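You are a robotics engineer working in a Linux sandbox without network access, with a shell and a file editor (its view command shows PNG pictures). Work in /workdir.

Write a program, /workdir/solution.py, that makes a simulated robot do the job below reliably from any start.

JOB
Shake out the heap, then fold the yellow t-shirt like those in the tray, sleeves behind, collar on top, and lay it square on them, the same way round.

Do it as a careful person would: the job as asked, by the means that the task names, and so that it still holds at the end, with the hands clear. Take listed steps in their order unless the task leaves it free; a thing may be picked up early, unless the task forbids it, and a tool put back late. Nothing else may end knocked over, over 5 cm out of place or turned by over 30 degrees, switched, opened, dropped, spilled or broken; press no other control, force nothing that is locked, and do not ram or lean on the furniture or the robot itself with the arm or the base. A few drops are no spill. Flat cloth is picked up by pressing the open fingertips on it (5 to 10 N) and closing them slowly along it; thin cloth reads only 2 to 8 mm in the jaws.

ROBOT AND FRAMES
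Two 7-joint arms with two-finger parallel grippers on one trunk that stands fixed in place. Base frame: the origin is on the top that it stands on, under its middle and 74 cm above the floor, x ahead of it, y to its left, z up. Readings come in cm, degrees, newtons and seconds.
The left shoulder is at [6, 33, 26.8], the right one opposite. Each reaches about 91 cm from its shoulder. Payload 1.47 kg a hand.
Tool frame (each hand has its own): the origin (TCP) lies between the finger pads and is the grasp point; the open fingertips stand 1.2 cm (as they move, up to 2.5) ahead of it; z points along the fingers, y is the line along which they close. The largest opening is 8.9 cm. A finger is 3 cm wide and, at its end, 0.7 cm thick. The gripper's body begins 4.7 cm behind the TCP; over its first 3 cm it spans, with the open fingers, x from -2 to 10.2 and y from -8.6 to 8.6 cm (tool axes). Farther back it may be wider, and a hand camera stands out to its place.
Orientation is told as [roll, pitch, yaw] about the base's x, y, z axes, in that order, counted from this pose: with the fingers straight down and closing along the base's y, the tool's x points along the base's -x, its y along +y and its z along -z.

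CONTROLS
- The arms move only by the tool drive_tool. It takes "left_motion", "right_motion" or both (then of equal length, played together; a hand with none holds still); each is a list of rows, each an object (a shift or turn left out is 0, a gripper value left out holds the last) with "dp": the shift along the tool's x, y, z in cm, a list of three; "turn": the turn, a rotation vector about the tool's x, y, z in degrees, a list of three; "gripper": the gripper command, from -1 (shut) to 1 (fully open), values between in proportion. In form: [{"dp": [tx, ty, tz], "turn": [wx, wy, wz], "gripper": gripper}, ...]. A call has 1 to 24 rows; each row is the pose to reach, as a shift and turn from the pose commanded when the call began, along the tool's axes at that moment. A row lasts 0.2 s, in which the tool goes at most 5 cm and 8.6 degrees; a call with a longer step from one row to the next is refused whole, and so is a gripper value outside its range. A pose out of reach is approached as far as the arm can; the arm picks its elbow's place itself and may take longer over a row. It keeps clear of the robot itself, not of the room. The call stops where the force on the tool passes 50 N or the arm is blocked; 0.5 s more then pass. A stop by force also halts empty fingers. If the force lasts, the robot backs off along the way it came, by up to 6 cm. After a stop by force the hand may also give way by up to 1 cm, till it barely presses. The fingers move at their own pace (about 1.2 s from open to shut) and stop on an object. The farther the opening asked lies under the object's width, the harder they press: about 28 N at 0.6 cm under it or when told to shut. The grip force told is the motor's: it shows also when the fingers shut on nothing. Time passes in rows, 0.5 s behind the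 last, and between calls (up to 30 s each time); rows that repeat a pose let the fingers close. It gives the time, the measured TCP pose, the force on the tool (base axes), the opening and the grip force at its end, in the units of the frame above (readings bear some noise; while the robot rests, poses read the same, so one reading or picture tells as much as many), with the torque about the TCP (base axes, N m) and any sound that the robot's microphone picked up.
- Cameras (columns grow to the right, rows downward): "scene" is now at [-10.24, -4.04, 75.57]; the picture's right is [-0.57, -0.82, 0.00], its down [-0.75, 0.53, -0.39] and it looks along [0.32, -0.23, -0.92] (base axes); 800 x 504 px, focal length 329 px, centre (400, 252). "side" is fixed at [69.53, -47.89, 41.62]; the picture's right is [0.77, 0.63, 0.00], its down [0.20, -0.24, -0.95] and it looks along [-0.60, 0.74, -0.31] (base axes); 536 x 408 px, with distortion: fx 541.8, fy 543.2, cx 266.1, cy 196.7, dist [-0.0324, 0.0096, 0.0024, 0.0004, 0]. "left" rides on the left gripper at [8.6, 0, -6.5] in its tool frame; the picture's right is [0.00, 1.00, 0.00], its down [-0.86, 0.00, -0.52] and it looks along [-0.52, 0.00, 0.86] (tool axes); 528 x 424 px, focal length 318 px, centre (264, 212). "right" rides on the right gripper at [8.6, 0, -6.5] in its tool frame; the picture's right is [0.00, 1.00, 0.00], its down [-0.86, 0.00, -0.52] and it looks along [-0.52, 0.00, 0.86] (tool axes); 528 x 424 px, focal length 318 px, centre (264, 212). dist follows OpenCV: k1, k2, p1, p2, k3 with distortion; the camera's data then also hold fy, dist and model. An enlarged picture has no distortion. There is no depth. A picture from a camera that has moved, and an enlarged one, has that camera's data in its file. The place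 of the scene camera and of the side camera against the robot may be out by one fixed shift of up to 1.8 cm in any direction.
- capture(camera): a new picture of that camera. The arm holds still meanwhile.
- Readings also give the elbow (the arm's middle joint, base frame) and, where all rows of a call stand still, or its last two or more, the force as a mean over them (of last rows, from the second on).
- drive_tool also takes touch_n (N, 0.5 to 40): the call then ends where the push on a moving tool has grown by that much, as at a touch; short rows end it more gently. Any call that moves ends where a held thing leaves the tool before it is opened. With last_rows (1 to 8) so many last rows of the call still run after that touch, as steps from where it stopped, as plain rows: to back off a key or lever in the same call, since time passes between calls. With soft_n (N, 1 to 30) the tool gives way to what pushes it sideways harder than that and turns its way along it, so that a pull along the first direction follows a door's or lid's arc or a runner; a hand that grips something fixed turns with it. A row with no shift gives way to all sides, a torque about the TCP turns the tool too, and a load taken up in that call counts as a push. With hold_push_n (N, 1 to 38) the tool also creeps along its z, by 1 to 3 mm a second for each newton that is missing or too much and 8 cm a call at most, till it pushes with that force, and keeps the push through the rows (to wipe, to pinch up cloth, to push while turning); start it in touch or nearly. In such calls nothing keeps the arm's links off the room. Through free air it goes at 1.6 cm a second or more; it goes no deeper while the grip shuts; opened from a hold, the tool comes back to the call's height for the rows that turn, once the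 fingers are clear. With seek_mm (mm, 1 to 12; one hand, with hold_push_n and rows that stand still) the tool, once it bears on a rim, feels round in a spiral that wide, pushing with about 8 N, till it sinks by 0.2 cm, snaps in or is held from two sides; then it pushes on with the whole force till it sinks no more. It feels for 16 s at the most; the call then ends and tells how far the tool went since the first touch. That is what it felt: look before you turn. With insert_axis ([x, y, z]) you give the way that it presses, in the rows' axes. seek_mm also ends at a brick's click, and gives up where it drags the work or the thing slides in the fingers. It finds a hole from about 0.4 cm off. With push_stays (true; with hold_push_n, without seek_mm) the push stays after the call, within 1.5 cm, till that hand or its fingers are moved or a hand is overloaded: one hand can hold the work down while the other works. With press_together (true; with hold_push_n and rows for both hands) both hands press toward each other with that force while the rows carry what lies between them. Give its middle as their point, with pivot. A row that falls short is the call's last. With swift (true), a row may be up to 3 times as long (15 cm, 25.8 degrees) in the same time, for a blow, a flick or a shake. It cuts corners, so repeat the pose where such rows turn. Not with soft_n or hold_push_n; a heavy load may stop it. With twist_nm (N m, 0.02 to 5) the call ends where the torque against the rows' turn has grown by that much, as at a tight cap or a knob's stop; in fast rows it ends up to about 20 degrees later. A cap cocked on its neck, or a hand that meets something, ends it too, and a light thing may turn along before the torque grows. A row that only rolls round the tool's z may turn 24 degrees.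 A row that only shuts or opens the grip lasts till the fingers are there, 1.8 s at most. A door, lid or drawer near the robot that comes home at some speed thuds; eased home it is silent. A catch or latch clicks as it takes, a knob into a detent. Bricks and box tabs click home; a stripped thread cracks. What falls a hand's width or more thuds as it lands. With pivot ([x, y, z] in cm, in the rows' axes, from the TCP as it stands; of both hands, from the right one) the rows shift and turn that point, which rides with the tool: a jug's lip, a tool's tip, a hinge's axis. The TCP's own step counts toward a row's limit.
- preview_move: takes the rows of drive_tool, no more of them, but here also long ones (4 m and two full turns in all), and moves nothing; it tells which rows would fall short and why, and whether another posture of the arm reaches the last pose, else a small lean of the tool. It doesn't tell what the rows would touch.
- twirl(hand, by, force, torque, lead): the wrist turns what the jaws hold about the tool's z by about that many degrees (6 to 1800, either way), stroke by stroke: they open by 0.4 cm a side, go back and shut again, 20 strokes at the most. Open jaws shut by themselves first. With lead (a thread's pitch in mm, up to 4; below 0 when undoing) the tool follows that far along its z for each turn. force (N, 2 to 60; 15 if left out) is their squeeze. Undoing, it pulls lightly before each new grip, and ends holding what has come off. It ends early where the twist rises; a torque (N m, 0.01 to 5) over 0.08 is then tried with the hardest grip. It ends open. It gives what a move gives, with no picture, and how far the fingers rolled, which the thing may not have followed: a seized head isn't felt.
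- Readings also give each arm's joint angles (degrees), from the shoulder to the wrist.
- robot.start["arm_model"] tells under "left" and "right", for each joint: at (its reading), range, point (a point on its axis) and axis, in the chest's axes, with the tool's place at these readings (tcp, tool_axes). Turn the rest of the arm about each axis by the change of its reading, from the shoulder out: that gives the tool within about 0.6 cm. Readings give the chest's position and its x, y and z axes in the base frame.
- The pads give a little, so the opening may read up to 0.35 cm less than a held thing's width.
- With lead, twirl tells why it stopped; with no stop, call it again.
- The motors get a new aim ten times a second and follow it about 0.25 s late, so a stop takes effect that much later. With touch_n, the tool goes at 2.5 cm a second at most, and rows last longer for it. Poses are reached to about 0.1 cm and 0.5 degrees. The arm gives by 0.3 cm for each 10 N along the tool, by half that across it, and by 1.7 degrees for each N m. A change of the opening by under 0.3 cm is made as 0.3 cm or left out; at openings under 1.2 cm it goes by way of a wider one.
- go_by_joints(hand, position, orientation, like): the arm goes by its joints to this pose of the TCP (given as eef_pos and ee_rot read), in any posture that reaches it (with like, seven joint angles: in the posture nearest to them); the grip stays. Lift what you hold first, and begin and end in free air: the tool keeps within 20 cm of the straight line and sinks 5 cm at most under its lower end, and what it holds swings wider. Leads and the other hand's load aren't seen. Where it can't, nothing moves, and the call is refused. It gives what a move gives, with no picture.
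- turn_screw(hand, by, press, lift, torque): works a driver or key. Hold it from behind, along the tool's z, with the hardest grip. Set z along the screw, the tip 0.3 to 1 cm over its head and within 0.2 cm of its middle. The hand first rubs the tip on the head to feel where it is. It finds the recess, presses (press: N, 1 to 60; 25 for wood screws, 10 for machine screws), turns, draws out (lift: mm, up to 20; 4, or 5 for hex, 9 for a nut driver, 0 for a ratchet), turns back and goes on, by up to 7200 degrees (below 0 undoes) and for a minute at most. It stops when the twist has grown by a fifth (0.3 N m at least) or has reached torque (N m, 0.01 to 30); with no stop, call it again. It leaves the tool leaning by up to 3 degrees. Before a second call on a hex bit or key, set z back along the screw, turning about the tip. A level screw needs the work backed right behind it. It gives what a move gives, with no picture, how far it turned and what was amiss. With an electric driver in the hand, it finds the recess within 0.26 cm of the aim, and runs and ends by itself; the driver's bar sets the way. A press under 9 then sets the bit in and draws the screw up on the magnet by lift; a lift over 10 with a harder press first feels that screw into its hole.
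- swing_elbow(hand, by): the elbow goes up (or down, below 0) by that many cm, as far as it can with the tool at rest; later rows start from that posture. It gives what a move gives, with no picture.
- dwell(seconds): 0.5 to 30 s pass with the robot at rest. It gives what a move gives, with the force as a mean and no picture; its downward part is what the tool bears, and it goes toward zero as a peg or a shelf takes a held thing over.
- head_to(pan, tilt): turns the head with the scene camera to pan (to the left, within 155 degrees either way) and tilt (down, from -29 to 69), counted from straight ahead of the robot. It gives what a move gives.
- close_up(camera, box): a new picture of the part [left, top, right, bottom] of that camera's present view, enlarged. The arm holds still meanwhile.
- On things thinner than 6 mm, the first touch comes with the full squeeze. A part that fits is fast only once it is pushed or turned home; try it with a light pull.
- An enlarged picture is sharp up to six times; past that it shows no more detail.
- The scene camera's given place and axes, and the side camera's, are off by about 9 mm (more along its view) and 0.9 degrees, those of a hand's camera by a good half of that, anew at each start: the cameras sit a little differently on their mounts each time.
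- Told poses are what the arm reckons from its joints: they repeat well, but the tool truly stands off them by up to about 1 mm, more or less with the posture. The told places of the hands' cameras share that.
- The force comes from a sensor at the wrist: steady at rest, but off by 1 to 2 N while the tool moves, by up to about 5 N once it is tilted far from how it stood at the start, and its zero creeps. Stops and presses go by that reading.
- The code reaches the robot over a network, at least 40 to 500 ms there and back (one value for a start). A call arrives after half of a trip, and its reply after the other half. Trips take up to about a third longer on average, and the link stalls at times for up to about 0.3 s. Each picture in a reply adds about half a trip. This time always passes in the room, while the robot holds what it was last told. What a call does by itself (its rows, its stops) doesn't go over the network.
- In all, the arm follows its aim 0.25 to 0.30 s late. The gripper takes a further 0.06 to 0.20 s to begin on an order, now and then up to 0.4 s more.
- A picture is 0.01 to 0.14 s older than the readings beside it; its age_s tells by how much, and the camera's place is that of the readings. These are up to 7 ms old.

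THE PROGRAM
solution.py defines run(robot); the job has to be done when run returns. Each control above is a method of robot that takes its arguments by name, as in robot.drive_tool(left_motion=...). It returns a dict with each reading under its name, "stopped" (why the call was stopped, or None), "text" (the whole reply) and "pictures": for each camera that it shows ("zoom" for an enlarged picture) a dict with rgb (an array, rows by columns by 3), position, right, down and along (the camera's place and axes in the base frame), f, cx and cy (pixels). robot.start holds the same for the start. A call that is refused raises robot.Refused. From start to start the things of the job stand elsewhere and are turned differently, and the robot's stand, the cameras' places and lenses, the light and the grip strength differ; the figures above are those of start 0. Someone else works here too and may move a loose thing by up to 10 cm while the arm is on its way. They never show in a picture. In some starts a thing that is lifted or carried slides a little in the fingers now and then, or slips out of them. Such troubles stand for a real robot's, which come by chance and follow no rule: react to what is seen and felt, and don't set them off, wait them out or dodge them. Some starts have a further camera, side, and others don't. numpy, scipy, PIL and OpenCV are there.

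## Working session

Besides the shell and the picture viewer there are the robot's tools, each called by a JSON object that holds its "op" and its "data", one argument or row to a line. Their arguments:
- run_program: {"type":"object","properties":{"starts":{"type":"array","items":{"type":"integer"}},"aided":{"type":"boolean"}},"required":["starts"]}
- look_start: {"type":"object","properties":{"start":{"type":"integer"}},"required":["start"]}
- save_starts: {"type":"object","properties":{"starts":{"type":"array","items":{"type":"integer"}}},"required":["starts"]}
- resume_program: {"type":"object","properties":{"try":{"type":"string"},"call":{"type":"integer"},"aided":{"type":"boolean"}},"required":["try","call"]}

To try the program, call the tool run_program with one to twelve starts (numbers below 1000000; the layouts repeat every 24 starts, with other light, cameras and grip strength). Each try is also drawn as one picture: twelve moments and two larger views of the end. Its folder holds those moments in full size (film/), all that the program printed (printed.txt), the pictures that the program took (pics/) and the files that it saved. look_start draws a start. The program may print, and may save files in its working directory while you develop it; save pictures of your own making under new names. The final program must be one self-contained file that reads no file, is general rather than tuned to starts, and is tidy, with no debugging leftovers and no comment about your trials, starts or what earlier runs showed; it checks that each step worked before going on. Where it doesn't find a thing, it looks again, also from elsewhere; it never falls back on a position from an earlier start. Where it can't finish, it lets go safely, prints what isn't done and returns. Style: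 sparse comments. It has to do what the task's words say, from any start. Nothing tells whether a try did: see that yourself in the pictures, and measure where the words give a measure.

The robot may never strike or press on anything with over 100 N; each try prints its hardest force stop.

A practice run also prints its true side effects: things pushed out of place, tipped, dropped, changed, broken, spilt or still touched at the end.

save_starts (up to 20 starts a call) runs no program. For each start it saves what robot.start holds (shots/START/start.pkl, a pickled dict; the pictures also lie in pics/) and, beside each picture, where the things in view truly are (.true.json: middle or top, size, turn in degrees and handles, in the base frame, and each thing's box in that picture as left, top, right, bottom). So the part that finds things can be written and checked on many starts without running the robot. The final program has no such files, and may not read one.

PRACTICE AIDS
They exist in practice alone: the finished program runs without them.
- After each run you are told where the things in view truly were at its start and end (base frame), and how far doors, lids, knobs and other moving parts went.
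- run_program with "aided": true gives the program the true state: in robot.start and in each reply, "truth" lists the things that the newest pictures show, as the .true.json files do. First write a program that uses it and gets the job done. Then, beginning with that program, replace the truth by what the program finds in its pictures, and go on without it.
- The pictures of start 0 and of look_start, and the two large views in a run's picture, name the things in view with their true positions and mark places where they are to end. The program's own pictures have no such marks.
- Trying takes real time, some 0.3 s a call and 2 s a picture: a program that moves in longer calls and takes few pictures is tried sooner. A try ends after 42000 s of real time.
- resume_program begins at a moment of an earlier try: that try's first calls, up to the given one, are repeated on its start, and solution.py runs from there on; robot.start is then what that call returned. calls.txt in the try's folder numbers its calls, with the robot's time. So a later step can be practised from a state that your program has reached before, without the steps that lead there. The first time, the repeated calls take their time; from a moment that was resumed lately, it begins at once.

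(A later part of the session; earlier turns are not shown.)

View /workdir/view/a.jpg

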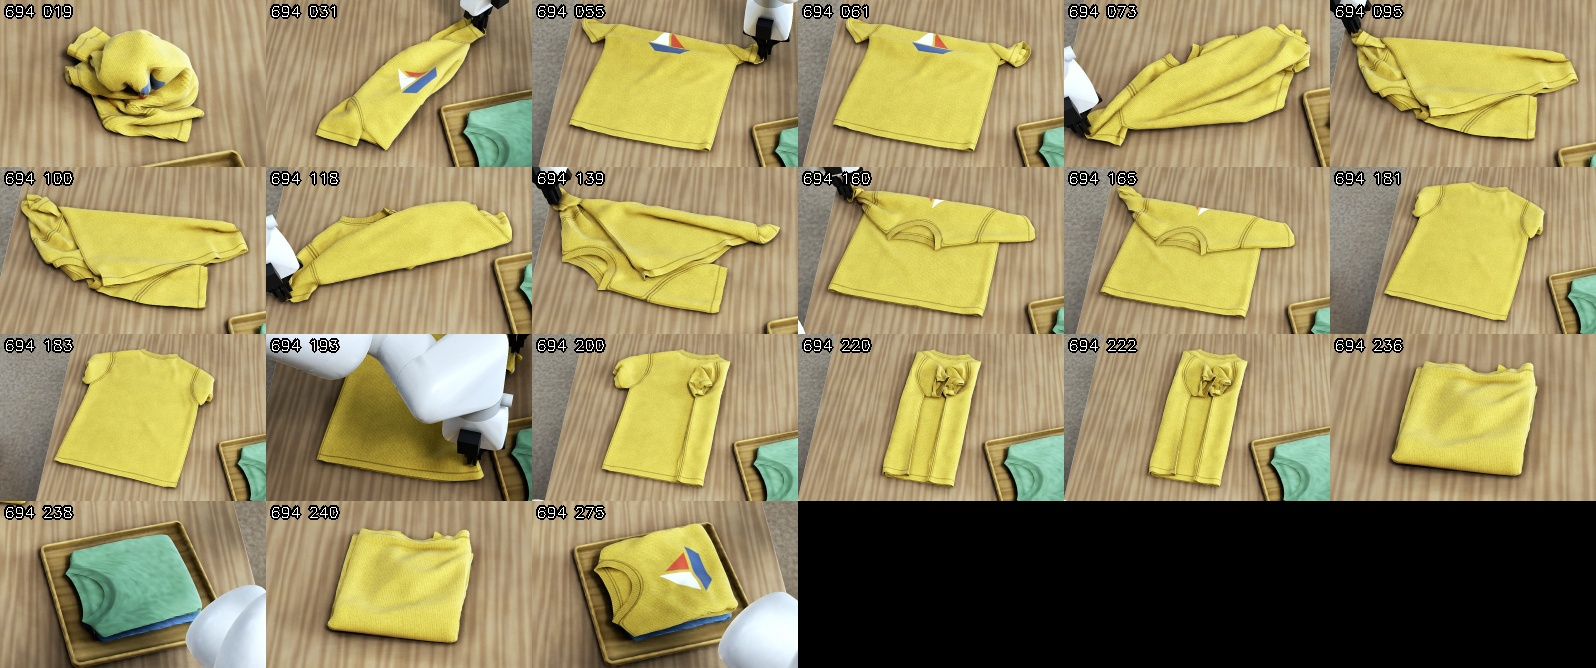

